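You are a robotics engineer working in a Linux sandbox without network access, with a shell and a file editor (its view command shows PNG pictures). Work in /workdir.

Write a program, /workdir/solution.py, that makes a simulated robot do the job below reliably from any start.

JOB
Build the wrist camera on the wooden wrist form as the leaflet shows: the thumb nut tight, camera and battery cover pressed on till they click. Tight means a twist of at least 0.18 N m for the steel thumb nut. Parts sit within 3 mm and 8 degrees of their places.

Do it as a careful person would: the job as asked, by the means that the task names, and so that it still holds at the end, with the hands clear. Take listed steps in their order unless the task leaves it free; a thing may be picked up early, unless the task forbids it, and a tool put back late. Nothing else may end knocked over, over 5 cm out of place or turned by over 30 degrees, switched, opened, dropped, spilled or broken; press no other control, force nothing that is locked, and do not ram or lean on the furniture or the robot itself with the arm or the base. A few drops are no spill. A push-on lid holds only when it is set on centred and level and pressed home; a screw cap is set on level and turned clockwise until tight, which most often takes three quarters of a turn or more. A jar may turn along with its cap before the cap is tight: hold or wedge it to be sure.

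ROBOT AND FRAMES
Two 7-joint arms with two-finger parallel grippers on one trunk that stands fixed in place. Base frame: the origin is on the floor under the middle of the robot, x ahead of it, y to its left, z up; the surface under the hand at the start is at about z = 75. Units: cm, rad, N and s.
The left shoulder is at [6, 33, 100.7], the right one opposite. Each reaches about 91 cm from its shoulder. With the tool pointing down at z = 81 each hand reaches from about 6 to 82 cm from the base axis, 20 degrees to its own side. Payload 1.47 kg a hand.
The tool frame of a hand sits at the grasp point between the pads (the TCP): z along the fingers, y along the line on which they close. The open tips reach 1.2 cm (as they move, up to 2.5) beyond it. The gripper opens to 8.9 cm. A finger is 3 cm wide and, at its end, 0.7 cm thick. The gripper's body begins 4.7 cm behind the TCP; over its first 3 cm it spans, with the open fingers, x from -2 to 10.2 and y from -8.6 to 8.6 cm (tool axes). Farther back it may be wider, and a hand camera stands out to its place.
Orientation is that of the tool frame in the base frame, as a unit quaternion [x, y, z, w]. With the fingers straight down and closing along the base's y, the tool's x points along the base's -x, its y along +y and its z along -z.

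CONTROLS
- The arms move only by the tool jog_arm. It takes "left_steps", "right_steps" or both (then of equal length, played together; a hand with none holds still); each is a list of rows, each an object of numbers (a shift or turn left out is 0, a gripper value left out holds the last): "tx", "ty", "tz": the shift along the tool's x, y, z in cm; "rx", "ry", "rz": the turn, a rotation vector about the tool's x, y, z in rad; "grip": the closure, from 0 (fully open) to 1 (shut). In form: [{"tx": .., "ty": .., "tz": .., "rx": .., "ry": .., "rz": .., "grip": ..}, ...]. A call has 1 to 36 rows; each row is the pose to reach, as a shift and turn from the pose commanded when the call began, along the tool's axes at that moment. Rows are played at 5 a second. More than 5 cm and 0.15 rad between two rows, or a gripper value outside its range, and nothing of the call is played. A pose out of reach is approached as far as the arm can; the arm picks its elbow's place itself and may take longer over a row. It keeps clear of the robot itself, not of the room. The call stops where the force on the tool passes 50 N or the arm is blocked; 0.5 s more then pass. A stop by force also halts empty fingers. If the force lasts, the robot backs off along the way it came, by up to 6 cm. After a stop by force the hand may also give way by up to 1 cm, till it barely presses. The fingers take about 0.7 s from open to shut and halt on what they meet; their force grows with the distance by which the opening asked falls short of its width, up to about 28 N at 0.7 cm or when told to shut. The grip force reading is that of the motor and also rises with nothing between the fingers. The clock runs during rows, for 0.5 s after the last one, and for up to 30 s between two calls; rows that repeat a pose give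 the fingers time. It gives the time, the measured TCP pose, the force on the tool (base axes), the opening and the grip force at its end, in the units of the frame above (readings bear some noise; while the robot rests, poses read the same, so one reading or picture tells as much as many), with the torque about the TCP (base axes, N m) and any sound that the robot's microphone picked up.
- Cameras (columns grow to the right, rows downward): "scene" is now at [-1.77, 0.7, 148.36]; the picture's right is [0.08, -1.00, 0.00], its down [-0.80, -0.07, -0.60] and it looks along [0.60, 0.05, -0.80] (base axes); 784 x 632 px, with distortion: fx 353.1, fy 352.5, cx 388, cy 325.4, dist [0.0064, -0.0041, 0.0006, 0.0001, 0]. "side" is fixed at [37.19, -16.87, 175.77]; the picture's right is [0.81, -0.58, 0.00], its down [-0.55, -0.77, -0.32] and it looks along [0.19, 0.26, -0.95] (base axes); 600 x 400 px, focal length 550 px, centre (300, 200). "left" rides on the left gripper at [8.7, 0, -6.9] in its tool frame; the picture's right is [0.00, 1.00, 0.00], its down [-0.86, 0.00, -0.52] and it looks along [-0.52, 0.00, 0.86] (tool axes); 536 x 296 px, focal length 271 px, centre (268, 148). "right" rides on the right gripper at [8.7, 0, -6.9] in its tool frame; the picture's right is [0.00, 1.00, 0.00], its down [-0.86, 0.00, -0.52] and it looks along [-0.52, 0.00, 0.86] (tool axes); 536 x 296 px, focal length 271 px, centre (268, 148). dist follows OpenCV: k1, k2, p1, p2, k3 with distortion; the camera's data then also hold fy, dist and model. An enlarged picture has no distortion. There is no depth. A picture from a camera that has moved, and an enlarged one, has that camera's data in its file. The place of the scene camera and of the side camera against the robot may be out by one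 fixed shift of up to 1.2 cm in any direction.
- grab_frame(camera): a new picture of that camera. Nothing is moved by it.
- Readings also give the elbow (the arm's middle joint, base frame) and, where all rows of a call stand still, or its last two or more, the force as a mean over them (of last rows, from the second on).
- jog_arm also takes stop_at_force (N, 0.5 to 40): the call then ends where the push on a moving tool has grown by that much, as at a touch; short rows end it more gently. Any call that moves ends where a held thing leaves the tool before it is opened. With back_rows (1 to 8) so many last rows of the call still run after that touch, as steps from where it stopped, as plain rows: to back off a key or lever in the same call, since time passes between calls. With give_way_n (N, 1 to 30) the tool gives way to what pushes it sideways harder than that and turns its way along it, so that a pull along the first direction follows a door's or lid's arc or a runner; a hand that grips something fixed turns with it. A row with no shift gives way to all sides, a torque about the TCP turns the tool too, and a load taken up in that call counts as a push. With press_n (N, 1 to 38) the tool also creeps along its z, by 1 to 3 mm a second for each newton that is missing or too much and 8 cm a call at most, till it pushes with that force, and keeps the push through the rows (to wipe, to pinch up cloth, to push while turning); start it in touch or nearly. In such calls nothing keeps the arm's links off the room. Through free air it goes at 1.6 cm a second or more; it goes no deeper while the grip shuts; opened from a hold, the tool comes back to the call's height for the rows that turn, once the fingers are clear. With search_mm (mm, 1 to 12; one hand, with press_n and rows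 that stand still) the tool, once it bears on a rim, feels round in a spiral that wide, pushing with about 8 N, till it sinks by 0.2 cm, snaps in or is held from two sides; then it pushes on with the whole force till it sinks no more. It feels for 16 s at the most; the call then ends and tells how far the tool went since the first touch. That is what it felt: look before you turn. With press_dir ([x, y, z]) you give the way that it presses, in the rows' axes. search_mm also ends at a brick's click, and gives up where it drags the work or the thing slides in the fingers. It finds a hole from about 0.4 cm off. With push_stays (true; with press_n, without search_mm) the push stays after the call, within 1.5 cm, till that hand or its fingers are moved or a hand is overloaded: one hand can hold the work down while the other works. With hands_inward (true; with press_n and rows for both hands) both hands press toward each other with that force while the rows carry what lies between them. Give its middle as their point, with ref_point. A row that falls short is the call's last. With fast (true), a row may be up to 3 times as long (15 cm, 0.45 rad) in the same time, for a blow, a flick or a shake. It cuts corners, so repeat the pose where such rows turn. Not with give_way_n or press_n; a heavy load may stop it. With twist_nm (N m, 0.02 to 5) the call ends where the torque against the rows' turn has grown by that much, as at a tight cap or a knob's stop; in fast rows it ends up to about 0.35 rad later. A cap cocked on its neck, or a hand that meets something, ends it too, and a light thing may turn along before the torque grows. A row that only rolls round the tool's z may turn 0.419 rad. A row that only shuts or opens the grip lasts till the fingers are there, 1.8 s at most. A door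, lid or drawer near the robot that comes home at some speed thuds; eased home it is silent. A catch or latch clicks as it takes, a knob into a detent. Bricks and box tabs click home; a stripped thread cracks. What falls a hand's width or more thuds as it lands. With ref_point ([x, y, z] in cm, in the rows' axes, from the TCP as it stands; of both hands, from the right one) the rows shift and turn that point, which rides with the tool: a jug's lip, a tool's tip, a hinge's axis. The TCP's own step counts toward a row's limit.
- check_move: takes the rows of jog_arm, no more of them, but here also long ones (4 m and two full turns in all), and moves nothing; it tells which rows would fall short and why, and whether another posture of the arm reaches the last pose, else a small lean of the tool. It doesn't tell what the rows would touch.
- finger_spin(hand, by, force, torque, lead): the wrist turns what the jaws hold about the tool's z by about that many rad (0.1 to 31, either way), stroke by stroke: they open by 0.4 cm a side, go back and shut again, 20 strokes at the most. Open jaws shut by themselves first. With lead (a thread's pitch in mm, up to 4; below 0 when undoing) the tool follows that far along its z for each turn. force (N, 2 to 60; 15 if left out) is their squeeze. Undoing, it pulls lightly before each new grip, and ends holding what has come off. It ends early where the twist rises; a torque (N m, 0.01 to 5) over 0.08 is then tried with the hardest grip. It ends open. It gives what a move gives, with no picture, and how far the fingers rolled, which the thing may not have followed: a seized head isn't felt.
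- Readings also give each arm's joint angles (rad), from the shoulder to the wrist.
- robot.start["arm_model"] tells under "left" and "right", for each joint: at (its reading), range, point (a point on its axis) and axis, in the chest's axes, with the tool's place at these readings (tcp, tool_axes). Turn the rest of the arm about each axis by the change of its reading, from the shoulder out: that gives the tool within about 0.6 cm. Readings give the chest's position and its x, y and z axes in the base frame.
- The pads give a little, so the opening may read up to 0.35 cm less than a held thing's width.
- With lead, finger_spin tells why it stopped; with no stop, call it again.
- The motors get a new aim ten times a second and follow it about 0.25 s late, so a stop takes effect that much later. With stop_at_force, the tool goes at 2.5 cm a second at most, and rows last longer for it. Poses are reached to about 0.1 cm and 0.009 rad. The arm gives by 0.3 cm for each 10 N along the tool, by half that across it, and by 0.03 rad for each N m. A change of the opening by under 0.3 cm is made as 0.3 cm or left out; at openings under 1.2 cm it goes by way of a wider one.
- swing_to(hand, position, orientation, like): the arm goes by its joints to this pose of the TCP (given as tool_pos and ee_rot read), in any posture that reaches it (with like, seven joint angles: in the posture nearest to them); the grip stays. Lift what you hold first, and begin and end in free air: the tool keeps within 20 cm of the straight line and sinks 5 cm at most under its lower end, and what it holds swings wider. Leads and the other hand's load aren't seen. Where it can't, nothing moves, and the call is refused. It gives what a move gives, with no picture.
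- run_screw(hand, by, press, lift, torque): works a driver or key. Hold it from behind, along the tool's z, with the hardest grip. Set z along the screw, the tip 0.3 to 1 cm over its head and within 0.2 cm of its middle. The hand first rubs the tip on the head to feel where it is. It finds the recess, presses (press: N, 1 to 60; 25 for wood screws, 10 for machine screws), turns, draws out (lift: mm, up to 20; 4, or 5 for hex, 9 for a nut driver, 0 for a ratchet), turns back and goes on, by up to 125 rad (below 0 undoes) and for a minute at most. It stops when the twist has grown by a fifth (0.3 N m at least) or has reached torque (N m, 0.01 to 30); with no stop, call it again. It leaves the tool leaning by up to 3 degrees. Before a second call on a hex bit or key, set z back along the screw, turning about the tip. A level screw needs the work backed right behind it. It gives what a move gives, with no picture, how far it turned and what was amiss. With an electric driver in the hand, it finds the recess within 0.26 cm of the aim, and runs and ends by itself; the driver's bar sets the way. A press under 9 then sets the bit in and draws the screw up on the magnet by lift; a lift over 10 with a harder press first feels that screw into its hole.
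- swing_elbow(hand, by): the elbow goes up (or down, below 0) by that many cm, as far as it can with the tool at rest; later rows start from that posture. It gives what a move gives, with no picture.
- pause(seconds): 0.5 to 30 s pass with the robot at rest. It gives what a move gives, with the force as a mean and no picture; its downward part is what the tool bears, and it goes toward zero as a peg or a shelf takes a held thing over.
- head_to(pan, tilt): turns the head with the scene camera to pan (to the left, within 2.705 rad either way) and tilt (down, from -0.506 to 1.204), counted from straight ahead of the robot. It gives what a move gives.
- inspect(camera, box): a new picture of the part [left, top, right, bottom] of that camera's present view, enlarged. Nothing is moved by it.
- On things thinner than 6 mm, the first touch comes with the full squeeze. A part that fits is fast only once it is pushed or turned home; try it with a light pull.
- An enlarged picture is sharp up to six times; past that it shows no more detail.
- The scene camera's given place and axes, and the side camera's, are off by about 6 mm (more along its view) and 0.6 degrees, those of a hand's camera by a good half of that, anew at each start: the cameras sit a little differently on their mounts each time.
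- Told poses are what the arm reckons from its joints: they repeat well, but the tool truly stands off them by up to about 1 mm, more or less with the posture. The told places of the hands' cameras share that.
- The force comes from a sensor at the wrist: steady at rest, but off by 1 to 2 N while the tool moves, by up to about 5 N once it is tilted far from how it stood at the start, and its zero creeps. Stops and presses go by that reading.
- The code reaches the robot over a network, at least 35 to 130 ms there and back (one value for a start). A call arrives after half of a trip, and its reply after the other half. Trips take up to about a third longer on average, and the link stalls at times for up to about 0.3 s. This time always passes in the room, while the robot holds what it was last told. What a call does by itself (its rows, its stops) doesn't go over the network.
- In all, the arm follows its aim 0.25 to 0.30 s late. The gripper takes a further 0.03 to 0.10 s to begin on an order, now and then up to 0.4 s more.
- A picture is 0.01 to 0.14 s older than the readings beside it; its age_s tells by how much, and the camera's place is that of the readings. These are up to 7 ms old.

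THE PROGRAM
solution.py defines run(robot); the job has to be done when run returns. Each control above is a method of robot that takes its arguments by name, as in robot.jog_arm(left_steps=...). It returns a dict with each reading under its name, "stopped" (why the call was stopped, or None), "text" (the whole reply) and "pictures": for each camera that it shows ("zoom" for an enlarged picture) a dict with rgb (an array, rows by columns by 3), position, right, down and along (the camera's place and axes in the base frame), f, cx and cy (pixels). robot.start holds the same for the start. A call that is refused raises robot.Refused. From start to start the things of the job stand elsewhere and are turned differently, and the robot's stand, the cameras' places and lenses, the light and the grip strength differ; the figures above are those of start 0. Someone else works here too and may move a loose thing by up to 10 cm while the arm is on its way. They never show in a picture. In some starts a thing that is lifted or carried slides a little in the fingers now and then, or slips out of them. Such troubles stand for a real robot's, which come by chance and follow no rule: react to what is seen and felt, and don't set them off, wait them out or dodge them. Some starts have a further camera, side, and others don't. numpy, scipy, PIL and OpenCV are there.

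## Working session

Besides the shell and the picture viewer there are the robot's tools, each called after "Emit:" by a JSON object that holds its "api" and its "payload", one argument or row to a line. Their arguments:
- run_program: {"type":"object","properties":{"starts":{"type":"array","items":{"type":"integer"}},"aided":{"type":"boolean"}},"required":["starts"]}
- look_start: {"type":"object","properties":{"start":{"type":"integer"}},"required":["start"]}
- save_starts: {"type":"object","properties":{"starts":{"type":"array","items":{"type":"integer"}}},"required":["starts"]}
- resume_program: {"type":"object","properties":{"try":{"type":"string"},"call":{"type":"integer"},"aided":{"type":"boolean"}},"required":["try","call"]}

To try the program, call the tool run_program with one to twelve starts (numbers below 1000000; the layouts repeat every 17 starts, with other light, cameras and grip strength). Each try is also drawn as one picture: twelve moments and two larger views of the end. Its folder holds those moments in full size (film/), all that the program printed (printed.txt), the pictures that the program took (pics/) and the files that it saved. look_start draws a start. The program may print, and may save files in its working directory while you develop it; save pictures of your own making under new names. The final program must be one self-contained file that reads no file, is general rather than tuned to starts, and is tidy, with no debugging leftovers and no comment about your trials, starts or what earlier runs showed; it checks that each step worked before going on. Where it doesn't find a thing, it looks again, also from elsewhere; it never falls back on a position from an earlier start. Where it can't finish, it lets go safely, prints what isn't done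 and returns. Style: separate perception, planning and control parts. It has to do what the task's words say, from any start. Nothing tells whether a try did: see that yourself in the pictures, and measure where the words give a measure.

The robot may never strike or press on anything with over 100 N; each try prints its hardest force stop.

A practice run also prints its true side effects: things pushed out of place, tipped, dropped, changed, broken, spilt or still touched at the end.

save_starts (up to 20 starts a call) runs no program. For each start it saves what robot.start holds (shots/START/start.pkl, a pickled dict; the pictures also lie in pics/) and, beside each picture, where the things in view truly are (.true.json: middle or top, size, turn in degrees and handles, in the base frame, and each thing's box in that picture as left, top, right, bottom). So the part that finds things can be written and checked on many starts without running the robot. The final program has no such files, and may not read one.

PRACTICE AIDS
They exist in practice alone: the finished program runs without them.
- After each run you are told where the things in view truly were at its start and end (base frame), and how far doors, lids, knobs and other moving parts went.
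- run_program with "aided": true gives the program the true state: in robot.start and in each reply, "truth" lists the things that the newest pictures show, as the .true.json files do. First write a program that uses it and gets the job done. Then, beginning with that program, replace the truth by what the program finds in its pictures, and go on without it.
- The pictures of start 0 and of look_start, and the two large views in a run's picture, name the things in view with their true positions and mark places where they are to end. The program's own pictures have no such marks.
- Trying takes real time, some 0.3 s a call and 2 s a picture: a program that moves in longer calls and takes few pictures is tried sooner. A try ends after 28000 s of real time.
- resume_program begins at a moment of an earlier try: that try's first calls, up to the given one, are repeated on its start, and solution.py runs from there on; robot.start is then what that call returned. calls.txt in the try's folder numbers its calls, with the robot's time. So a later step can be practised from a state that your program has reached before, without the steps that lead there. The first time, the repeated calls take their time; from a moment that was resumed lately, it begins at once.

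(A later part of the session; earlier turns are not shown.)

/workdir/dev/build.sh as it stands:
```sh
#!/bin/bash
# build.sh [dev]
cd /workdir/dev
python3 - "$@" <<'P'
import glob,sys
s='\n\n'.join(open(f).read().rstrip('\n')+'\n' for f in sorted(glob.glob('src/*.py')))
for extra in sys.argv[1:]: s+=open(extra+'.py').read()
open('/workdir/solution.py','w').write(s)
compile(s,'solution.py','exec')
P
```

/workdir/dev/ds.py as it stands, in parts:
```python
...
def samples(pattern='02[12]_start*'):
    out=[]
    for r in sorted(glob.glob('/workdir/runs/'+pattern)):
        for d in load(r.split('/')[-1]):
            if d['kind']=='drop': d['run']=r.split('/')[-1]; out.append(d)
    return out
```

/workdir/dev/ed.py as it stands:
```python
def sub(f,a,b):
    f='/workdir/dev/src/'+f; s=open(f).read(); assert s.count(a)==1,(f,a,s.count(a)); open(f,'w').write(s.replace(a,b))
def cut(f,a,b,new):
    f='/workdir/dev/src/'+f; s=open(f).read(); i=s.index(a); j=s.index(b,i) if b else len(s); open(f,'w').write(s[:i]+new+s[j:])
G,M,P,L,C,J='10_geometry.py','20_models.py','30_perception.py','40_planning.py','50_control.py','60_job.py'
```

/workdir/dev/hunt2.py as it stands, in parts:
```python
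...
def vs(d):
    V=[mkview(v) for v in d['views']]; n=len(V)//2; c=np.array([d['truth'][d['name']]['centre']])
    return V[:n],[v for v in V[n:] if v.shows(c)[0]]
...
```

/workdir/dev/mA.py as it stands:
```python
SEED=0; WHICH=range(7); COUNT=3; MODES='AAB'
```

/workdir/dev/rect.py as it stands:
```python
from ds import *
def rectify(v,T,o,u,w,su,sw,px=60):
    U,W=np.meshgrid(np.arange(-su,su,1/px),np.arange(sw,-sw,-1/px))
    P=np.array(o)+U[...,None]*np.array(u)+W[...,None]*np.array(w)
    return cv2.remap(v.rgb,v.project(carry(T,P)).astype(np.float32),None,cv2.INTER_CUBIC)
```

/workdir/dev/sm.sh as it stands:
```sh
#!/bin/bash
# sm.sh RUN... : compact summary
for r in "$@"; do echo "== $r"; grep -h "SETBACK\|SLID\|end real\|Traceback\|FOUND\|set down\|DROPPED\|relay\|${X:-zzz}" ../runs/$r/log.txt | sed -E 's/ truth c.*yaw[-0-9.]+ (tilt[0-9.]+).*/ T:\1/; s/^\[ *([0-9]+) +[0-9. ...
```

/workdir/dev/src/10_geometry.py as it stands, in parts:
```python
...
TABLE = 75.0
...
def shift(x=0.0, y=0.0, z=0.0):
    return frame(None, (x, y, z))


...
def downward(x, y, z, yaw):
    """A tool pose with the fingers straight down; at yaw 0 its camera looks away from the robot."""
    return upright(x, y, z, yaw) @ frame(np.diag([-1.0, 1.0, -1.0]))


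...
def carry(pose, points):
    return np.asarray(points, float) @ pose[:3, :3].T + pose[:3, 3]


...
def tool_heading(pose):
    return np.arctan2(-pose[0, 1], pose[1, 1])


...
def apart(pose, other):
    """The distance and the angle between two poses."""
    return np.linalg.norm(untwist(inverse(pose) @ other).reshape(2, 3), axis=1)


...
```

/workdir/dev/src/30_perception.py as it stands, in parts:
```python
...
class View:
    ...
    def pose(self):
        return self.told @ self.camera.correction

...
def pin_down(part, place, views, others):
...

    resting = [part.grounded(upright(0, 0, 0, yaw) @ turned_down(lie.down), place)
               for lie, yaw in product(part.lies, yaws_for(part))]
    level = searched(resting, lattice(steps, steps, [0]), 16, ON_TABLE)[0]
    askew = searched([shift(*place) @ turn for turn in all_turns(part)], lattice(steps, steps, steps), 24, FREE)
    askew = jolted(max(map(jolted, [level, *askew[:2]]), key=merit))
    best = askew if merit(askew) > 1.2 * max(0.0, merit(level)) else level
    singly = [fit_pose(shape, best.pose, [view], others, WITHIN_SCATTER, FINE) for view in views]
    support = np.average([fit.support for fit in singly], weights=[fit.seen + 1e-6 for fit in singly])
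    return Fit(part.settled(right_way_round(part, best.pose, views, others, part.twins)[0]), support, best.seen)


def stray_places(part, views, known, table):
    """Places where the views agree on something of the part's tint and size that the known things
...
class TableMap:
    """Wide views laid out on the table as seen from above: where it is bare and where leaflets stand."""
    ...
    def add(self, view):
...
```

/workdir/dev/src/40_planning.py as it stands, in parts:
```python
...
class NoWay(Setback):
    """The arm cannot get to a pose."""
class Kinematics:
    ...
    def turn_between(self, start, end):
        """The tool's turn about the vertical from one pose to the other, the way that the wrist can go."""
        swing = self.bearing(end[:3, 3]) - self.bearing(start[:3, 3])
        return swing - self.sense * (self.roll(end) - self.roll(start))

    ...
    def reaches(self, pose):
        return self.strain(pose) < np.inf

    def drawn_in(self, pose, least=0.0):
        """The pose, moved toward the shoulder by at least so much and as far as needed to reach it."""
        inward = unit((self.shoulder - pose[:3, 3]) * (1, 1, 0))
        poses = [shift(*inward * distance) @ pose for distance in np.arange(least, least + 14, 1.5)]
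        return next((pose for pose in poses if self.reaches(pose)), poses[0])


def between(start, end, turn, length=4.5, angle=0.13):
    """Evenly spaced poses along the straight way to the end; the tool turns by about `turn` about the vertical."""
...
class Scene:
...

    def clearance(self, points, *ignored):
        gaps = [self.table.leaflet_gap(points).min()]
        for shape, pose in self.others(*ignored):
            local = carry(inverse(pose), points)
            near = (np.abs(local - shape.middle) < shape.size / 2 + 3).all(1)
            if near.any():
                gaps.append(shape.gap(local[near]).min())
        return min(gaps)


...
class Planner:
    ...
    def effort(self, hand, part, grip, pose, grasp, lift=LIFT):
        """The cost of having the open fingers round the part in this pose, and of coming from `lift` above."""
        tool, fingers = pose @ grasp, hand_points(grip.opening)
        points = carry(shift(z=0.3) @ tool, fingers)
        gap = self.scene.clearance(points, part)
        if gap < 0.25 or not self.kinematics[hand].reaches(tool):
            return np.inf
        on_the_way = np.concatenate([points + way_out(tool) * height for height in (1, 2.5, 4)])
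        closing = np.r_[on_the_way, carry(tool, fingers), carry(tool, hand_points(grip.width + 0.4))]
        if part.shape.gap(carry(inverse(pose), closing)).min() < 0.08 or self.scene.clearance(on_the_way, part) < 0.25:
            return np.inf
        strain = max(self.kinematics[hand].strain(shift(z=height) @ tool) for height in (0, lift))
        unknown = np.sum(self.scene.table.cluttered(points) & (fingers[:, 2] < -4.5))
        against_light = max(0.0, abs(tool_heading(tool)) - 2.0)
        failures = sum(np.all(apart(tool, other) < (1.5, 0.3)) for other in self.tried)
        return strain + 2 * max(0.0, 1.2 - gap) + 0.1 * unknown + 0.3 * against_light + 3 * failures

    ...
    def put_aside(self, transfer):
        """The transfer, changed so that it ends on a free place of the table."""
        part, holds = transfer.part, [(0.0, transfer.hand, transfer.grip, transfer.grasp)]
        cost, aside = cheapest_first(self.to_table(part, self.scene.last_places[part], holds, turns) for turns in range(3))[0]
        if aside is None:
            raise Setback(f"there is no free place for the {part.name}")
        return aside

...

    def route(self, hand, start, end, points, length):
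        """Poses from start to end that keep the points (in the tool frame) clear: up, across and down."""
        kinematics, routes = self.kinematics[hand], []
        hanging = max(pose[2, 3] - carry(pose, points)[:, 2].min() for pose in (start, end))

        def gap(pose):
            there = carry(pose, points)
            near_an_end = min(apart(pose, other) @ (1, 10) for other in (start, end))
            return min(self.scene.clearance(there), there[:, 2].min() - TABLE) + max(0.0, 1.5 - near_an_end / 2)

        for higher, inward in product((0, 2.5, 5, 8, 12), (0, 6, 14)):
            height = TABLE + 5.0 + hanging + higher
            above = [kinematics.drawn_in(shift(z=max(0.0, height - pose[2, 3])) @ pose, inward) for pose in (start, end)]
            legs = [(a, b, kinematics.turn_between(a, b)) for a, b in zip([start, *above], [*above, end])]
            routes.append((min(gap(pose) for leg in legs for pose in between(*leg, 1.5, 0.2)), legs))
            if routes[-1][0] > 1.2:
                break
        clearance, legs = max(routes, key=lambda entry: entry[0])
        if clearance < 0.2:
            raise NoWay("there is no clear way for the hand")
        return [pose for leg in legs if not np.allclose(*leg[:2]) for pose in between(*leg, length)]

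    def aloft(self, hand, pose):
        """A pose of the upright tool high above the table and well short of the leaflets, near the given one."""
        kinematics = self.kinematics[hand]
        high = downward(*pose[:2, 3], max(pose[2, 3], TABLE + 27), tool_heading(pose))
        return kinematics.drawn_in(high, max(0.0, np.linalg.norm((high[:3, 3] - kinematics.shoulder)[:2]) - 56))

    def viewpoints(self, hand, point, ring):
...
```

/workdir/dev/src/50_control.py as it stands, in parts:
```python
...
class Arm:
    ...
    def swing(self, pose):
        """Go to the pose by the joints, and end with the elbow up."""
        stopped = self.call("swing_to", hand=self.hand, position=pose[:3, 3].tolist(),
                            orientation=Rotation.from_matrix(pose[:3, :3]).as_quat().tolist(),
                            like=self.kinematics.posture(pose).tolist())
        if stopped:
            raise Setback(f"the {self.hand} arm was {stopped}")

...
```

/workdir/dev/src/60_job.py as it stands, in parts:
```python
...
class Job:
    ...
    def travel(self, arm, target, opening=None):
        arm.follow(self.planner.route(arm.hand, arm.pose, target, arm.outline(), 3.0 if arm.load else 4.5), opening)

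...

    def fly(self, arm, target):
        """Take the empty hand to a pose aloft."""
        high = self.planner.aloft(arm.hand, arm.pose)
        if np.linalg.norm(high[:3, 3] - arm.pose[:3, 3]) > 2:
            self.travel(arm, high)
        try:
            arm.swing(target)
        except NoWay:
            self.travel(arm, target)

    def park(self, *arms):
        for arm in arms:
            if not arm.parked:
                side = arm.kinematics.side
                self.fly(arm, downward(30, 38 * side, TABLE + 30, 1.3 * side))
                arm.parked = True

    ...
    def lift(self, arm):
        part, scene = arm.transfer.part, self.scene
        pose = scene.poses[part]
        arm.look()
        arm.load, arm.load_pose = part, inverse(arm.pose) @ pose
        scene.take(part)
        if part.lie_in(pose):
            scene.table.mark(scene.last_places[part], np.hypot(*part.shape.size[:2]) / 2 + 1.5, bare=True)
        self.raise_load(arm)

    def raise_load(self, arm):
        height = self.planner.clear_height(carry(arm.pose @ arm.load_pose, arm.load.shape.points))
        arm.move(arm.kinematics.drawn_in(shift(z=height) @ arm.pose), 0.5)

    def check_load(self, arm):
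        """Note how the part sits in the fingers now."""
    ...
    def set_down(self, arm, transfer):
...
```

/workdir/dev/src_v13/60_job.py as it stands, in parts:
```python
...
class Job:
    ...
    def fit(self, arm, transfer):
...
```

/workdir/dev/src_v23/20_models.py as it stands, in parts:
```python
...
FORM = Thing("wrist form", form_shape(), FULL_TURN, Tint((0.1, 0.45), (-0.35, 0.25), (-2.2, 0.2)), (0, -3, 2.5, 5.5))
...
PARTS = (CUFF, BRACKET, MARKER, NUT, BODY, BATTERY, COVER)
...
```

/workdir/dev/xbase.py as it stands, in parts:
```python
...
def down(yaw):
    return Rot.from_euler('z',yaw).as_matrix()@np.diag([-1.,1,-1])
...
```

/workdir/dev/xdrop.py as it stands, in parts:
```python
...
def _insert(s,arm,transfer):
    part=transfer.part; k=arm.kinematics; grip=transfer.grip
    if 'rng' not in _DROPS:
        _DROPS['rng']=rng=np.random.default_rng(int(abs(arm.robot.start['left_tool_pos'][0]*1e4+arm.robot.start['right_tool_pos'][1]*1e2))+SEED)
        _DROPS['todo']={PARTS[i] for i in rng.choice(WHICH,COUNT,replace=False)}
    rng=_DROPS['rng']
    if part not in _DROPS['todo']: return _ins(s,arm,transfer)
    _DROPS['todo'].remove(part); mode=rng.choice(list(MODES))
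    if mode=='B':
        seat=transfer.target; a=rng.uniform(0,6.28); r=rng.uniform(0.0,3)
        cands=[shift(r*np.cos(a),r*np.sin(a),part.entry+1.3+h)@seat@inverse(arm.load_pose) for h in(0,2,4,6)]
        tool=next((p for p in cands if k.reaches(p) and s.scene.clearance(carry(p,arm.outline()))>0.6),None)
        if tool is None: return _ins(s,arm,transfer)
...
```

View /workdir/pics/m1.png

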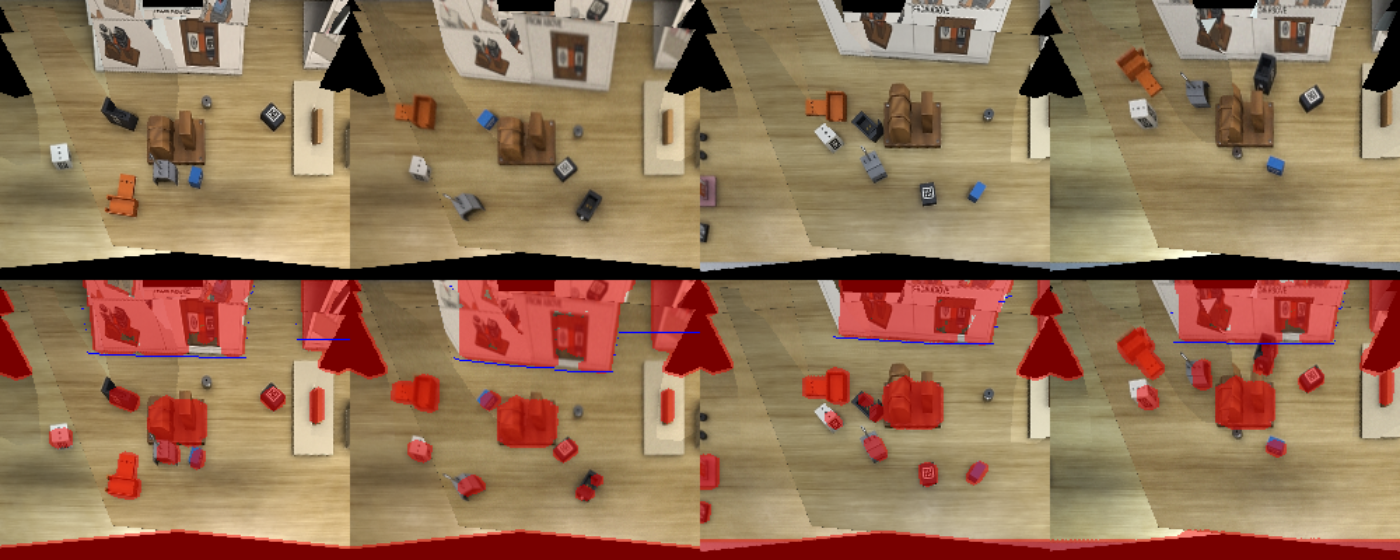

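```bash
cd /workdir/dev; cat > e7.py <<'E'
from ed import *
cut(L,'    def route(self','    def aloft(self','''    def route(self, hand, start, end, points, length):
        """Poses from start to end that keep the points (in the tool frame) clear: up, across and down.
        The tool leans strongly only above the two ends."""
        kinematics, routes = self.kinematics[hand], []

        def eased(pose):
            return downward(*pose[:3, 3], tool_heading(pose)) if pose[2, 2] > -np.cos(0.55) else pose

        def gap(pose):
            there = carry(pose, points)
            near_an_end = min(apart(pose, other) @ (1, 10) for other in (start, end))
            return min(self.scene.clearance(there), there[:, 2].min() - TABLE) + max(0.0, 1.5 - near_an_end / 2)

        hanging = max(pose[2, 3] - carry(pose, points)[:, 2].min() for pose in (start, end, eased(start), eased(end)))
        for higher, inward in product((0, 2.5, 5, 8, 12), (0, 6, 14)):
            height = TABLE + 5.0 + hanging + higher
            up, over = (kinematics.drawn_in(shift(z=max(0.0, height - pose[2, 3])) @ pose, inward) for pose in (start, end))
            stops = [start, up, eased(up), eased(over), over, end]
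            legs = [(a, b, kinematics.turn_between(a, b)) for a, b in zip(stops, stops[1:]) if not np.allclose(a, b)]
            routes.append((min((gap(pose) for leg in legs for pose in between(*leg, 1.5, 0.2)), default=np.inf), legs))
            if routes[-1][0] > 1.2:
                break
        clearance, legs = max(routes, key=lambda entry: entry[0])
        if clearance < 0.2:
            raise NoWay("there is no clear way for the hand")
        return [pose for leg in legs for pose in between(*leg, length)]

''')
sub(L,'''        if gap < 0.25 or not self.kinematics[hand].reaches(tool):
''','''        if gap < 0.25 or self.scene.outlying(points[fingers[:, 2] < -10]) or not self.kinematics[hand].reaches(tool):
''')
sub(L,'''    def clearance(self, points''','''    def outlying(self, points):
        """Whether any of the points is low above the table far to the side, where other work may stand."""
        return np.any((np.abs(points[:, 1] - self.poses[FORM][1, 3]) > 34) & (points[:, 2] < TABLE + 11))

    def clearance(self, points''')
cut(J,'    def fly(self','    def park(self','''    def fly(self, arm, target):
        """Take the hand straight up and then by the joints to a pose aloft; where one way fails, the other is tried."""
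        high = self.planner.aloft(arm.hand, arm.pose)
        if np.linalg.norm(high[:3, 3] - arm.pose[:3, 3]) > 2:
            try:
                self.travel(arm, high)
            except NoWay:
                arm.swing(high)
        try:
            arm.swing(target)
        except NoWay:
            self.travel(arm, target)

''')
sub(J,'''            self.raise_load(arm)
            self.set_down(arm, self.planner.put_aside(arm.transfer))
''','''            try:
                self.raise_load(arm)
                self.set_down(arm, self.planner.put_aside(arm.transfer))
            except NoWay:
                self.fly(arm, self.planner.aloft(arm.hand, arm.pose))
                raise
''')
sub(P,'''    support = np.average([fit.support for fit in singly], weights=[fit.seen + 1e-6 for fit in singly])
''','''    support = sum(fit.support * fit.seen for fit in singly) / max(0.5, sum(fit.seen for fit in singly))
''')
E
python3 e7.py; cat > sp.py <<'E'
from hunt2 import *
S=samples()
for i in range(len(S)):
    d=S[i]; th=BY[d['name']]; t=d['truth'][d['name']]; W,V=vs(d); c=np.array(t['centre'])
    known={BY[n]:P for n,P in d['poses'].items()}; T=TableMap(); T.leaflet_feet=d['feet']
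    for w in W: T.add(w)
    T.leaflet_feet=d['feet']
    P=list(islice(stray_places(th,W,known,T),6)); k=[j for j,p in enumerate(P) if np.abs(p-c).max()<3.2]
    if k[:1]!=[0]: print(i,th.name,c,k,P,list(d['poses']))
E
OMP_NUM_THREADS=1 python3 sp.py; cat plan1.py
```

```text
22 battery cover [47.  -6.  75.8] [1] [array([59.37, -9.12, 84.91]), array([47., -6., 77.]), array([64.38, -8.15, 83.91]), array([72., -5., 77.]), array([68.39, -6.17, 80.91]), array([ 82., -17.,  77.])] ['wrist form', 'wrist cuff', 'camera bracket', 'marker block']
27 battery cover [41.5 -3.1 75.8] [1] [array([58.58, -0.93, 82.  ]), array([41., -3., 77.]), array([ 77., -17.,  77.]), array([ 55., -13.,  76.]), array([ 51., -34.,  77.]), array([61.58, -1.93, 78.  ])] ['wrist form']
37 battery cover [41.9 -7.8 75.8] [1] [array([ 59.44, -11.96,  84.96]), array([41., -8., 76.]), array([ 68.45, -12.9 ,  77.96]), array([67.36, -0.91, 86.96]), array([ 63.43, -10.93,  82.96]), array([59.38, -2.96, 81.96])] ['wrist form', 'wrist cuff', 'camera bracket', 'marker block']
from hunt2 import *
def mkplanner(d):
    n=int(d['run'].split('start')[1]); st=pickle.load(open(f'/workdir/shots/{n%17}/start.pkl','rb'))
    sc=Scene(); sc.poses={BY[k]:P for k,P in d['poses'].items()}; sc.fitted=[BY[k] for k in d['fitted']]
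    for v in vs(d)[0]: sc.table.add(v)
    sc.table.bare[(sc.table.XS>30)&(sc.table.XS<44)]=1; sc.table.note_clutter(); sc.table.leaflet_feet=d['feet']
    return Planner(sc,{h:Kinematics(st,h) for h in HANDS})
def lean(T): return np.degrees(np.arctan2(T[2,0],-T[2,2]))
def job(i):
    d=S[i]; th=BY[d['name']]; pl=mkplanner(d); sc=pl.scene; pose=th.settled(R[i]); s=f"{i} {th.name.split()[-1]} t{np.degrees(tilt(pose)):.0f}"
    for p in PARTS[:PARTS.index(th)]:
        if p not in sc.fitted: sc.poses.pop(p,None); sc.poses[p]=sc.seat(p); sc.fitted.append(p)
    if not th.lie_in(pose):
        for p in list(sc.fitted):
            if p.name not in d['fitted']: sc.fitted.remove(p); sc.poses[p]=shift(z=-50)@sc.poses[p]
    for k in range(6):
        sc.poses[th]=pose; t0=time.time()
        if th.stands(pose): break
        try: t=pl.transfer(th)
        except Setback as e: s+=f' FAIL {time.time()-t0:.0f}s'; break
        u=carry(inverse(t.grasp),t.grip.point)
        s+=f" | {t.hand[0]} g{th.grips.index(t.grip)} u{u[0]:.1f} v{tip_depth(t.grip.width)-u[2]:.2f} {lean(pose@t.grasp):.0f}>{lean(t.target@t.grasp):.0f} t{np.degrees(tilt(t.target)):.0f} {time.time()-t0:.0f}s"
        lie=max(th.lies,key=lambda l:-t.target[2,:3]@l.down)
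        pose=th.grounded(turned_down(t.target[:3,:3]@lie.down)@t.target,carry(t.target,th.shape.middle))
    return s
if __name__=='__main__':
    import multiprocessing as mp
    cv2.setNumThreads(1); S=samples(); R=pickle.load(open('hunt.pkl','rb'))
    with mp.Pool(2) as p:
        for s in p.imap(job,list(map(int,sys.argv[1:])) or [i for i in range(len(S)) if not BY[S[i]['name']].stands(R[i])]): print(s,flush=True)
```

```bash
cd /workdir/dev; cat > e8.py <<'E'
from ed import *
sub(L,'for higher, inward in product((0, 2.5, 5, 8, 12), (0, 6, 14)):','for higher, inward in sorted(product((0, 2.5, 5, 8, 12), (0, 6, 14)), key=lambda way: 1.5 * way[0] + way[1]):')
sub(L,'''        clearance, legs = max(routes, key=lambda entry: entry[0])
        if clearance < 0.2:
            raise NoWay("there is no clear way for the hand")
''','''        widest = max(clearance for clearance, _ in routes)
        if widest < 0.2:
            raise NoWay("there is no clear way for the hand")
        legs = next(legs for clearance, legs in routes if clearance >= 0.9 * widest or clearance > 1.2)
''')
E
python3 e8.py; (time OMP_NUM_THREADS=1 timeout 550 python3 plan1.py) 2>&1 | cut -c1-200
```

```text
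0 nut t180 | r g0 u-0.9 v0.35 -0>74 t106 0s | r g0 u-0.9 v0.35 -19>71 t0 0s
1 cuff t112 | r g2 u0.0 v0.80 -29>74 t10 0s
2 battery t180 | r g2 u0.0 v0.60 -19>71 t90 0s | r g0 u-0.0 v0.30 -29>61 t0 0s
4 block t90 | l g0 u0.0 v0.40 -29>51 t10 0s
6 nut t90 | r g0 u-0.9 v0.35 -19>71 t0 0s
7 cuff t90 | r g0 u-0.0 v1.15 -10>70 t10 0s
8 body t90 | r g1 u-0.0 v0.70 -19>60 t10 0s
12 body t90 | r g1 u0.0 v0.70 -29>51 t10 0s
15 cover t180 | l g0 u-0.0 v0.15 -10>77 t93 0s | l g0 u0.0 v0.50 -29>46 t16 0s
16 battery t90 | l g1 u0.0 v0.30 -29>61 t0 0s
18 cover t180 | r g0 u-0.0 v0.15 -10>77 t93 0s | r g0 u0.0 v0.50 -29>46 t16 0s
20 body t0 | r g1 u0.0 v0.70 -0>0 t0 1s
21 battery t80 | r g0 u-0.0 v0.30 -10>71 t0 1s
22 cover t6 FAIL 0s
23 cuff t59 | r g2 u0.0 v0.80 -29>30 t0 1s
24 bracket t12 | l g0 u0.0 v0.55 -10>2 t0 1s
26 body t180 | l g1 u0.0 v0.70 -29>61 t90 1s | l g1 u-0.0 v0.70 -19>60 t10 0s
28 battery t88 | r g1 u0.0 v-0.05 0>2 t90 1s | r g1 u-0.0 v0.30 -0>73 t17 0s
29 cover t180 | r g0 u-0.0 v0.15 -10>77 t93 0s | r g0 u0.0 v0.50 -29>46 t16 0s
30 cuff t23 | l g0 u-0.0 v1.15 0>-23 t0 2s
31 bracket t39 | r g3 u0.0 v0.60 10>35 t14 2s
33 cover t160 | r g1 u-0.0 v0.50 -10>61 t90 1s | r g1 u-0.9 v0.50 -29>61 t0 0s
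34 nut t176 | l g0 u-0.9 v0.70 -19>67 t90 2s | r g0 u-0.9 v0.70 -0>73 t17 0s
35 body t0 | r g0 u0.0 v0.60 -0>0 t0 1s
36 battery t179 | r g3 u-0.0 v0.60 -0>1 t180 1s | r g2 u0.0 v0.60 -19>71 t90 0s | r g0 u0.0 v0.30 -29>61 t0 0s
38 cover t180 | r g0 u-0.0 v0.15 -10>77 t93 0s | l g0 u0.0 v0.50 -10>49 t32 0s
39 nut t178 | l g0 u-0.0 v0.35 -0>-0 t180 2s | l g0 u-0.9 v0.35 -0>74 t106 0s | l g0 u-0.9 v0.35 -19>71 t0 0s
40 body t0 | l g1 u0.0 v0.70 -0>0 t0 1s
41 cover t180 | r g0 u0.9 v0.15 -29>61 t90 0s | l g0 u-0.9 v0.50 -19>71 t0 0s

real	0m15.189s
user	0m28.754s
sys	0m0.304s
```

```bash
cd /workdir/dev; python3 - <<'E'
s=open('xdrop.py').read()
s=s.replace("_DROPS['todo']={PARTS[i] for i in rng.choice(WHICH,COUNT,replace=False)}","_DROPS['todo']={PARTS[i] for i in [*rng.choice(WHICH,COUNT,replace=False),*ALWAYS]}")
open('xdrop.py','w').write(s)
E
echo "SEED=1; WHICH=[0,2,3,4,5]; COUNT=2; ALWAYS=[1,6]; MODES='AB'" > mA.py; ./build.sh trace mA xdrop
```

```text
(no output)
```

Emit:
{"api": "run_program", "payload": {
  "starts": [3,5,7,10,11,12],
  "aided": true
}}

```text
start 3: the program ran to its end; ended at 3129 s after 1302 calls; force stops 0; side effects: none; picture: runs/025_start3/film.png
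truly, at the start (base frame, cm): wrist cuff middle [71.9, 6.1, 79.4], turned -178.0 degrees; camera bracket middle [77.5, 22.8, 75.8], turned 39.0 degrees; marker block middle [65.2, 21.5, 76.6], turned -171.0 degrees; camera battery middle [51.3, -14.7, 76.3], turned 160.0 degrees; steel thumb nut middle [55.3, -4.0, 75.7], turned -117.0 degrees; camera body middle [75.9, -11.7, 76.7], turned -108.0 degrees; battery cover middle [70.7, -24.6, 75.8], turned -146.0 degrees; memory stick middle [45.0, 55.9, 77.4], turned -90.0 degrees; heat sink middle [33.5, 65.0, 76.0], turned -84.0 degrees; cooler fan middle [33.5, 55.0, 75.6], turned -100.0 degrees; drive card middle [45.0, 52.3, 77.1], turned 0.0 degrees; card holder middle [45.0, 58.5, 76.0], turned -90.0 degrees; black thumb nut middle [55.0, 53.5, 75.7], turned 90.0 degrees; main board middle [36.5, 80.0, 77.5], turned -90.0 degrees; black thumb nut middle [60.5, 53.5, 75.7], turned 90.0 degrees; computer chassis middle [53.5, 80.0, 79.3], turned -90.0 degrees
truly, at the end (base frame, cm): wrist cuff middle [63.5, -3.0, 81.6], turned 91.0 degrees; camera bracket middle [56.7, -9.6, 79.4], turned -154.0 degrees; marker block middle [65.2, 21.5, 76.6], turned -171.0 degrees; camera battery middle [51.0, -14.9, 76.3], turned 161.0 degrees; steel thumb nut middle [55.3, -4.0, 75.7], turned -117.0 degrees; camera body middle [75.9, -11.7, 76.7], turned -108.0 degrees; battery cover middle [70.7, -24.6, 75.8], turned -146.0 degrees; cooler fan middle [33.5, 55.0, 75.6], turned -100.0 degrees; drive card middle [45.0, 52.3, 77.1], turned 0.0 degrees; memory stick middle [45.0, 55.9, 77.4], turned -90.0 degrees; card holder middle [45.0, 58.5, 76.0], turned -90.0 degrees; heat sink middle [33.5, 65.0, 76.0], turned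 -84.0 degrees; black thumb nut middle [55.0, 53.5, 75.7], turned 90.0 degrees
Setback: dropped on purpose.
Setback: the camera bracket is nowhere to be seen.
Setback: the camera bracket is nowhere to be seen.
Setback: the camera bracket is nowhere to be seen.
Setback: the camera bracket is nowhere to be seen.
Setback: the camera bracket is nowhere to be seen.
Setback: the camera bracket is nowhere to be seen.
Setback: the camera bracket is nowhere to be seen.
Setback: the camera bracket is nowhere to be seen.
Setback: the camera bracket is nowhere to be seen.
Setback: the camera bracket is nowhere to be seen.
Setback: the camera bracket is nowhere to be seen.
Setback: the camera bracket is nowhere to be seen.
Setback: the camera bracket is nowhere to be seen.
Setback: the camera bracket is nowhere to be seen.
Not fitted: camera bracket, marker block, thumb nut, camera body, battery, battery cover.

start 5: the program ran to its end; ended at 1588 s after 989 calls; force stops 0; side effects: none; picture: runs/025_start5/film.png
truly, at the start (base frame, cm): wrist cuff middle [59.2, 27.0, 79.4], turned -73.0 degrees; camera bracket middle [49.1, 14.8, 75.8], turned -137.0 degrees; marker block middle [74.4, 35.1, 76.6], turned 129.0 degrees; camera battery middle [61.6, 19.0, 76.3], turned 100.0 degrees; steel thumb nut middle [47.6, 2.6, 75.7], turned 28.0 degrees; camera body middle [49.7, -22.5, 76.7], turned 168.0 degrees; battery cover middle [59.5, -22.9, 75.8], turned 13.0 degrees
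truly, at the end (base frame, cm): wrist cuff middle [63.5, 7.0, 81.6], turned -89.0 degrees; camera bracket middle [63.7, 3.2, 82.0], turned -88.0 degrees; marker block middle [63.6, 7.0, 83.3], turned 92.0 degrees; camera battery middle [63.9, -0.2, 84.6], turned -88.0 degrees; steel thumb nut middle [63.5, 7.0, 85.6], turned 171.0 degrees; camera body middle [63.5, -0.2, 83.4], turned -88.0 degrees; battery cover middle [63.9, -0.2, 85.7], turned 92.0 degrees; drive card middle [45.0, 62.3, 77.1], turned 0.0 degrees; cooler fan middle [33.5, 65.0, 75.6], turned -100.0 degrees; memory stick middle [45.0, 65.9, 77.4], turned -90.0 degrees; card holder middle [45.0, 68.5, 76.0], turned -90.0 degrees
Setback: dropped on purpose.
Setback: the camera bracket slipped out of the fingers.
Setback: the place chosen for the camera bracket is not free.
Setback: the camera bracket no longer lies where it did.
Setback: dropped on purpose.
Setback: dropped on purpose.
Setback: the battery slipped out of the fingers.
Setback: dropped on purpose.
Setback: the battery cover slipped out of the fingers.
The wrist camera is built.

start 7: the program ran to its end; ended at 1858 s after 956 calls; force stops 0; side effects: none; picture: runs/025_start7/film.png
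truly, at the start (base frame, cm): wrist cuff middle [52.0, -1.3, 79.4], turned -90.0 degrees; camera bracket middle [55.4, 13.1, 75.8], turned 160.0 degrees; marker block middle [66.1, 21.4, 76.6], turned 177.0 degrees; camera battery middle [59.4, -16.8, 76.3], turned -141.0 degrees; steel thumb nut middle [57.9, -1.2, 75.7], turned -30.0 degrees; camera body middle [75.5, 13.2, 76.7], turned -1.0 degrees; battery cover middle [58.7, -24.4, 75.8], turned 122.0 degrees; charging box lid middle [72.5, -39.5, 76.7], turned 0.0 degrees; charging box middle [67.0, -62.0, 79.1], turned -90.0 degrees
truly, at the end (base frame, cm): wrist cuff middle [68.4, 2.0, 81.6], turned 90.0 degrees; camera bracket middle [78.8, 2.5, 75.8], turned -94.0 degrees; marker block middle [66.1, 21.4, 76.6], turned 177.0 degrees; camera battery middle [59.4, -16.8, 76.3], turned -141.0 degrees; steel thumb nut middle [57.9, -1.2, 75.7], turned -30.0 degrees; camera body middle [75.5, 13.2, 76.7], turned -1.0 degrees; battery cover middle [58.7, -24.4, 75.8], turned 122.0 degrees; cooler fan middle [38.5, 60.0, 75.6], turned -100.0 degrees; drive card middle [50.0, 57.3, 77.1], turned 0.0 degrees; memory stick middle [50.0, 60.9, 77.4], turned -90.0 degrees; card holder middle [50.0, 63.5, 76.0], turned -90.0 degrees; heat sink middle [38.5, 70.0, 76.0], turned -84.0 degrees
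Setback: dropped on purpose.
Setback: the camera bracket is nowhere to be seen.
Setback: the camera bracket is nowhere to be seen.
Setback: the camera bracket is nowhere to be seen.
Setback: the camera bracket is nowhere to be seen.
Setback: the camera bracket is nowhere to be seen.
Setback: the camera bracket is nowhere to be seen.
Setback: the camera bracket is nowhere to be seen.
Setback: the camera bracket is nowhere to be seen.
Setback: the camera bracket is nowhere to be seen.
Setback: the camera bracket is nowhere to be seen.
Setback: the camera bracket is nowhere to be seen.
Setback: the camera bracket is nowhere to be seen.
Setback: the camera bracket is nowhere to be seen.
Setback: the camera bracket is nowhere to be seen.
Setback: the camera bracket is nowhere to be seen.
Not fitted: camera bracket, marker block, thumb nut, camera body, battery, battery cover.

start 10: the program ran to its end; ended at 5997 s after 2291 calls; force stops 0; side effects: none; picture: runs/025_start10/film.png
truly, at the start (base frame, cm): wrist cuff middle [50.7, 8.2, 79.4], turned -102.0 degrees; camera bracket middle [70.7, 17.1, 75.8], turned 96.0 degrees; marker block middle [49.1, 21.4, 76.6], turned -50.0 degrees; camera battery middle [66.2, -24.7, 76.3], turned -61.0 degrees; steel thumb nut middle [49.6, -24.9, 75.7], turned -71.0 degrees; camera body middle [46.8, -4.1, 76.7], turned -139.0 degrees; battery cover middle [64.0, -13.6, 75.8], turned -149.0 degrees; charging box lid middle [62.5, -39.5, 76.7], turned 0.0 degrees
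truly, at the end (base frame, cm): wrist cuff middle [56.0, 18.6, 76.9], turned 141.0 degrees; camera bracket middle [70.7, 17.1, 75.8], turned 96.0 degrees; marker block middle [49.1, 21.4, 76.6], turned -50.0 degrees; camera battery middle [66.2, -24.7, 76.3], turned -61.0 degrees; steel thumb nut middle [49.6, -24.9, 75.7], turned -71.0 degrees; camera body middle [46.8, -4.1, 76.7], turned -139.0 degrees; battery cover middle [64.0, -13.6, 75.8], turned -149.0 degrees; drive card middle [40.0, 57.3, 77.1], turned 0.0 degrees; cooler fan middle [28.5, 60.0, 75.6], turned -100.0 degrees; memory stick middle [40.0, 60.9, 77.4], turned -90.0 degrees; card holder middle [40.0, 63.5, 76.0], turned -90.0 degrees; black thumb nut middle [50.0, 58.5, 75.7], turned 90.0 degrees; heat sink middle [28.5, 70.0, 76.0], turned -84.0 degrees; charging box lid middle [62.5, -39.5, 76.7], turned 0.0 degrees; black thumb nut middle [55.5, 58.5, 75.7], turned 90.0 degrees
Setback: dropped on purpose.
Setback: the wrist cuff is nowhere to be seen.
Setback: the wrist cuff is nowhere to be seen.
Setback: the wrist cuff is nowhere to be seen.
Setback: the wrist cuff is nowhere to be seen.
Setback: the wrist cuff is nowhere to be seen.
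Setback: the wrist cuff is nowhere to be seen.
Setback: the wrist cuff is nowhere to be seen.
Setback: the wrist cuff is nowhere to be seen.
Setback: the wrist cuff is nowhere to be seen.
Setback: the wrist cuff is nowhere to be seen.
Setback: the wrist cuff is nowhere to be seen.
Setback: the wrist cuff is nowhere to be seen.
Setback: the wrist cuff is nowhere to be seen.
Setback: the wrist cuff is nowhere to be seen.
Setback: the wrist cuff is nowhere to be seen.
Not fitted: wrist cuff, camera bracket, marker block, thumb nut, camera body, battery, battery cover.

start 11: the program ran to its end; ended at 1568 s after 942 calls; force stops 0; side effects: none; picture: runs/025_start11/film.png
truly, at the start (base frame, cm): wrist cuff middle [63.6, 8.8, 79.4], turned -12.0 degrees; camera bracket middle [68.7, 22.5, 75.8], turned 78.0 degrees; marker block middle [53.7, 21.4, 76.6], turned 110.0 degrees; camera battery middle [71.7, -16.9, 76.3], turned 176.0 degrees; steel thumb nut middle [46.8, -7.8, 75.7], turned -57.0 degrees; camera body middle [63.0, -14.6, 76.7], turned 136.0 degrees; battery cover middle [50.8, -20.0, 75.8], turned 156.0 degrees; charging box lid middle [62.5, -39.5, 76.7], turned 0.0 degrees
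truly, at the end (base frame, cm): wrist cuff middle [58.5, 2.0, 81.6], turned -89.0 degrees; camera bracket middle [58.7, -1.7, 82.0], turned -88.0 degrees; marker block middle [58.6, 2.1, 83.3], turned 92.0 degrees; camera battery middle [58.9, -5.2, 84.6], turned 91.0 degrees; steel thumb nut middle [58.5, 2.0, 85.6], turned 11.0 degrees; camera body middle [58.5, -5.2, 83.4], turned -88.0 degrees; battery cover middle [58.8, -5.1, 85.7], turned 92.0 degrees; drive card middle [40.0, 57.3, 77.1], turned 0.0 degrees; cooler fan middle [28.5, 60.0, 75.6], turned -100.0 degrees; memory stick middle [40.0, 60.9, 77.4], turned -90.0 degrees; card holder middle [40.0, 63.5, 76.0], turned -90.0 degrees; black thumb nut middle [50.0, 58.5, 75.7], turned 90.0 degrees; heat sink middle [28.5, 70.0, 76.0], turned -84.0 degrees; charging box lid middle [62.5, -39.5, 76.7], turned 0.0 degrees; black thumb nut middle [55.5, 58.5, 75.7], turned 90.0 degrees
Setback: dropped on purpose.
Setback: the fingers met something on their way to the wrist cuff.
Setback: dropped on purpose.
Setback: the marker block slipped out of the fingers.
Setback: dropped on purpose.
Setback: the thumb nut slipped out of the fingers.
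Setback: the thumb nut slipped out of the fingers.
Setback: the camera body slipped out of the fingers.
Setback: the camera body no longer lies where it did.
Setback: dropped on purpose.
The wrist camera is built.

start 12: the program ran to its end; ended at 1235 s after 783 calls; force stops 0; side effects: none; picture: runs/025_start12/film.png
truly, at the start (base frame, cm): wrist cuff middle [69.1, -17.5, 79.4], turned -117.0 degrees; camera bracket middle [62.8, 10.6, 75.8], turned -89.0 degrees; marker block middle [53.6, 8.0, 76.6], turned -50.0 degrees; camera battery middle [40.5, -4.0, 76.3], turned 50.0 degrees; steel thumb nut middle [72.8, -0.1, 75.7], turned 129.0 degrees; camera body middle [43.7, -17.9, 76.7], turned -34.0 degrees; battery cover middle [57.3, -34.1, 75.8], turned -129.0 degrees; charging box lid middle [62.5, -44.5, 76.7], turned 0.0 degrees
truly, at the end (base frame, cm): wrist cuff middle [58.5, -3.0, 81.6], turned -89.0 degrees; camera bracket middle [58.5, -6.7, 82.0], turned -91.0 degrees; marker block middle [58.6, -3.0, 83.3], turned -90.0 degrees; camera battery middle [58.4, -10.1, 84.6], turned -91.0 degrees; steel thumb nut middle [58.5, -3.0, 85.6], turned 173.0 degrees; camera body middle [58.1, -10.2, 83.4], turned -91.0 degrees; battery cover middle [58.5, -10.2, 85.7], turned -91.0 degrees; drive card middle [40.0, 52.3, 77.1], turned 0.0 degrees; cooler fan middle [28.5, 55.0, 75.6], turned -100.0 degrees; memory stick middle [40.0, 55.9, 77.4], turned -90.0 degrees; card holder middle [40.0, 58.5, 76.0], turned -90.0 degrees; black thumb nut middle [50.0, 53.5, 75.7], turned 90.0 degrees; heat sink middle [28.5, 65.0, 76.0], turned -84.0 degrees; black thumb nut middle [55.5, 53.5, 75.7], turned 90.0 degrees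; charging box lid middle [62.5, -44.5, 76.7], turned 0.0 degrees
Setback: dropped on purpose.
Setback: the marker block no longer lies where it did.
Setback: dropped on purpose.
Setback: dropped on purpose.
Setback: dropped on purpose.
The wrist camera is built.
```

```bash
cd /workdir/dev; ./sm.sh 025_start{3,5,7,10,11,12} | sed -E 's/;[0-9]+ !! dropped on purpose//g; s/  \[[-0-9. ]+\]//g'
```

```text
== 025_start3
117 PICK bracket left 1 relay (57.77,18.00,75.00 yaw180.0 tilt0.0) lean -10 > -10 uv [0.  0.2];136 set down bracket (57.91,17.97,75.00 yaw-179.9 tilt0.0)  T:tilt0;159 DROPPED B bracket  T:tilt41;243 !! the bracket is nowhere to be seen;326 !! the bracket is nowhere to be seen;408 !! the bracket is nowhere to be seen;491 !! the bracket is nowhere to be seen;574 !! the bracket is nowhere to be seen;657 !! the bracket is nowhere to be seen;740 !! the bracket is nowhere to be seen;815 !! the bracket is nowhere to be seen;897 !! the bracket is nowhere to be seen;980 !! the bracket is nowhere to be seen;1063 !! the bracket is nowhere to be seen;1145 !! the bracket is nowhere to be seen;1227 !! the bracket is nowhere to be seen;1301 !! the bracket is nowhere to be seen;1302 end real 2611 cuff T:tilt0
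== 025_start5
160 DROPPED B bracket  T:tilt10;187 FOUND bracket (63.93,-5.34,75.90 yaw-10.2 tilt10.0)  T:tilt10;187 PICK bracket right 1 relay (44.23,-9.00,75.00 yaw-0.0 tilt0.0) lean 0 > -2 uv [0.  0.2];200 !! the bracket slipped out of the fingers;226 FOUND bracket (56.17,-6.29,75.64 yaw-3.8 tilt10.6)  T:tilt11;226 PICK bracket right 0 relay (44.23,-9.00,75.00 yaw-0.0 tilt0.0) lean 10 > -1 uv [0.   0.55];240 bracket sup 0.45 slid [ 0.004  0.009  0.32   0.    -0.001 -0.008] SLID  T:tilt7;242 !! the place chosen for the bracket is not free;248 bracket sup 0.48 slid [ 0.003  0.02   0.594  0.    -0.     0.001] SLID  T:tilt7;250 set down bracket None  T:tilt0;273 FOUND bracket (35.31,-15.08,75.00 yaw-0.2 tilt0.0)  T:tilt0;286 !! the bracket no longer lies where it did;309 FOUND bracket (41.67,-10.23,75.00 yaw6.6 tilt0.0)  T:tilt0;403 DROPPED B nut  T:tilt0;429 FOUND nut (65.04,8.12,84.88 yaw-47.0 tilt1.0)  T:tilt0;429 PICK nut left 0 relay (51.00,9.00,75.00 yaw0.0 tilt0.0) lean -0 > 1 uv [0.  0.7];443 nut sup 0.74 slid [-0.007 -0.003  0.409 -0.     0.    -0.   ] SLID  T:tilt1;447 set down nut (51.05,8.95,75.00 yaw-0.1 tilt0.0)  T:tilt0;665 DROPPED A battery  T:tilt180;689 FOUND battery (34.22,12.69,77.70 yaw-102.2 tilt180.0)  T:tilt180;689 PICK battery left 2 relay (36.00,10.65,77.10 yaw-0.0 tilt90.0) lean -19 > 71 uv [0.  0.6];708 set down battery (36.03,10.60,77.10 yaw0.1 tilt90.0)  T:tilt90;708 PICK battery left 0 relay (36.00,12.00,75.00 yaw-0.0 tilt0.0) lean -29 > 61 uv [0.  0.3];727 set down battery (36.01,11.98,75.00 yaw0.1 tilt0.0)  T:tilt0;747 !! the battery slipped out of the fingers;772 FOUND battery (48.44,6.54,75.00 yaw82.6 tilt0.0)  T:tilt0;828 DROPPED A cover  T:tilt180;853 FOUND cover (56.91,-16.95,76.56 yaw-143.1 tilt180.0)  T:tilt180;853 PICK cover right 0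 relay (56.61,-17.33,77.86 yaw30.0 tilt92.9) lean -10 > 77 uv [0.   0.15];865 !! the cover slipped out of the fingers;891 FOUND cover (56.45,-16.93,76.56 yaw-37.3 tilt180.0)  T:tilt180;891 PICK cover right 0 relay (56.33,-17.61,77.86 yaw60.0 tilt92.9) lean -10 > 77 uv [0.   0.15];909 set down cover (56.35,-17.58,77.79 yaw59.9 tilt90.0)  T:tilt90;909 PICK cover right 0 relay (57.00,-17.79,75.76 yaw0.0 tilt15.8) lean -29 > 46 uv [0.  0.5];922 cover sup 0.51 slid [ 0.167  0.003  0.304 -0.001 -0.    -0.002] SLID  T:tilt110;928 set down cover None  T:tilt0;952 FOUND cover (56.95,-19.90,75.00 yaw-0.6 tilt0.0)  T:tilt0;989 end real 1223 cuff T:tilt0
== 025_start7
142 DROPPED B bracket  T:tilt180;204 !! the bracket is nowhere to be seen;258 !! the bracket is nowhere to be seen;312 !! the bracket is nowhere to be seen;366 !! the bracket is nowhere to be seen;420 !! the bracket is nowhere to be seen;466 !! the bracket is nowhere to be seen;521 !! the bracket is nowhere to be seen;577 !! the bracket is nowhere to be seen;631 !! the bracket is nowhere to be seen;685 !! the bracket is nowhere to be seen;739 !! the bracket is nowhere to be seen;793 !! the bracket is nowhere to be seen;847 !! the bracket is nowhere to be seen;901 !! the bracket is nowhere to be seen;955 !! the bracket is nowhere to be seen;956 end real 1142 cuff T:tilt0
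== 025_start10
111 DROPPED B cuff  T:tilt112;259 !! the cuff is nowhere to be seen;395 !! the cuff is nowhere to be seen;542 !! the cuff is nowhere to be seen;692 !! the cuff is nowhere to be seen;827 !! the cuff is nowhere to be seen;962 !! the cuff is nowhere to be seen;1120 !! the cuff is nowhere to be seen;1271 !! the cuff is nowhere to be seen;1422 !! the cuff is nowhere to be seen;1547 !! the cuff is nowhere to be seen;1708 !! the cuff is nowhere to be seen;1844 !! the cuff is nowhere to be seen;1993 !! the cuff is nowhere to be seen;2127 !! the cuff is nowhere to be seen;2289 !! the cuff is nowhere to be seen;2291 end real 4277 cuff T:tilt0
== 025_start11
121 DROPPED A cuff  T:tilt90;147 FOUND cuff (47.23,1.42,77.19 yaw44.2 tilt90.0)  T:tilt90;147 PICK cuff right 0 relay (42.00,3.00,75.00 yaw-0.0 tilt0.0) lean -29 > 61 uv [0.   1.15];156 !! the fingers met something on their way to the cuff;158 PICK cuff right 0 relay (42.00,3.00,75.00 yaw-0.0 tilt0.0) lean -29 > 61 uv [-0.   0.8];178 set down cuff (42.00,3.08,75.00 yaw-0.2 tilt0.0)  T:tilt0;200 cuff sup 0.22 slid [ 0.006 -0.     1.108  0.     0.    -0.003] SLID  T:tilt0;202 cuff sup 0.83 slid [ 0.004 -0.007  0.992  0.001  0.001 -0.035] SLID  T:tilt0;237 DROPPED A bracket  T:tilt0;261 FOUND bracket (41.34,15.86,75.00 yaw50.5 tilt0.0)  T:tilt0;289 bracket sup 0.74 slid [ 0.006 -0.003  0.576  0.003  0.004 -0.002] SLID  T:tilt0;316 marker block sup 0.31 slid [-0.001  0.008 -0.31  -0.    -0.     0.005] SLID  T:tilt0;317 !! the marker block slipped out of the fingers;342 FOUND marker block (54.92,15.71,75.00 yaw102.9 tilt0.0)  T:tilt0;402 DROPPED A nut  T:tilt90;426 FOUND nut (70.20,-26.72,76.38 yaw-59.2 tilt90.0)  T:tilt90;426 PICK nut right 0 relay (62.78,-24.00,75.29 yaw180.0 tilt17.2) lean -10 > 63 uv [-0.9  0.7];437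 !! the nut slipped out of the fingers;463 FOUND nut (68.86,-25.56,75.00 yaw56.9 tilt0.0)  T:tilt0;485 !! the nut slipped out of the fingers;511 FOUND nut (67.14,-23.27,75.00 yaw-160.7 tilt0.0)  T:tilt0;667 !! the body slipped out of the fingers;693 FOUND body (63.57,-14.13,75.00 yaw-138.6 tilt0.0)  T:tilt0;707 !! the body no longer lies where it did;731 FOUND body (58.38,-13.92,75.00 yaw-139.1 tilt0.0)  T:tilt0;752 body sup 0.79 slid [ 0.002 -0.003  0.488 -0.     0.004  0.001] SLID  T:tilt0;822 DROPPED A cover  T:tilt180;846 FOUND cover (49.51,-17.07,76.56 yaw-14.5 tilt180.0)  T:tilt180;846 PICK cover right 0 relay (50.61,-17.33,77.86 yaw30.0 tilt92.9) lean -10 > 77 uv [-0.    0.15];864 set down cover (50.69,-17.28,77.79 yaw30.1 tilt90.0)  T:tilt90;864 PICK cover right 0 relay (50.89,-17.82,75.76 yaw30.0 tilt15.8) lean -29 > 46 uv [0.  0.5];883 set down cover None  T:tilt0;906 FOUND cover (51.17,-18.07,75.00 yaw-150.5 tilt0.0)  T:tilt0;942 end real 1126 cuff T:tilt0
== 025_start12
162 DROPPED A bracket  T:tilt0;186 FOUND bracket (29.74,14.81,75.00 yaw32.7 tilt0.0)  T:tilt0;236 !! the marker block no longer lies where it did;259 FOUND marker block (62.74,11.09,75.00 yaw-54.7 tilt0.0)  T:tilt0;294 PICK nut right 0 relay (63.00,9.00,75.00 yaw30.0 tilt0.0) lean 10 > 10 uv [0.   0.35];314 set down nut (63.10,9.03,75.00 yaw29.8 tilt0.0)  T:tilt0;337 DROPPED B nut  T:tilt0;364 FOUND nut (57.13,-1.79,84.83 yaw57.0 tilt0.3)  T:tilt0;364 PICK nut right 0 relay (57.00,9.00,75.00 yaw-0.0 tilt0.0) lean 0 > -0 uv [-0.   0.7];382 set down nut (57.07,9.03,75.00 yaw0.2 tilt0.0)  T:tilt0;538 DROPPED A body  T:tilt0;563 FOUND body (52.58,7.80,75.00 yaw-110.8 tilt0.0)  T:tilt0;657 DROPPED A cover  T:tilt180;681 FOUND cover (31.04,-23.35,76.56 yaw100.0 tilt180.0)  T:tilt180;681 PICK cover right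 0 relay (36.00,-23.22,77.79 yaw0.0 tilt90.0) lean -29 > 61 uv [0.9  0.15];700 set down cover (36.01,-23.17,77.79 yaw0.1 tilt90.0)  T:tilt90;700 PICK cover right 0 relay (36.00,-23.79,75.76 yaw0.0 tilt15.8) lean -29 > 46 uv [-0.   0.5];719 set down cover None  T:tilt0;743 FOUND cover (36.11,-24.10,75.00 yaw-0.2 tilt0.0)  T:tilt0;779 end real 916 cuff T:tilt0
```

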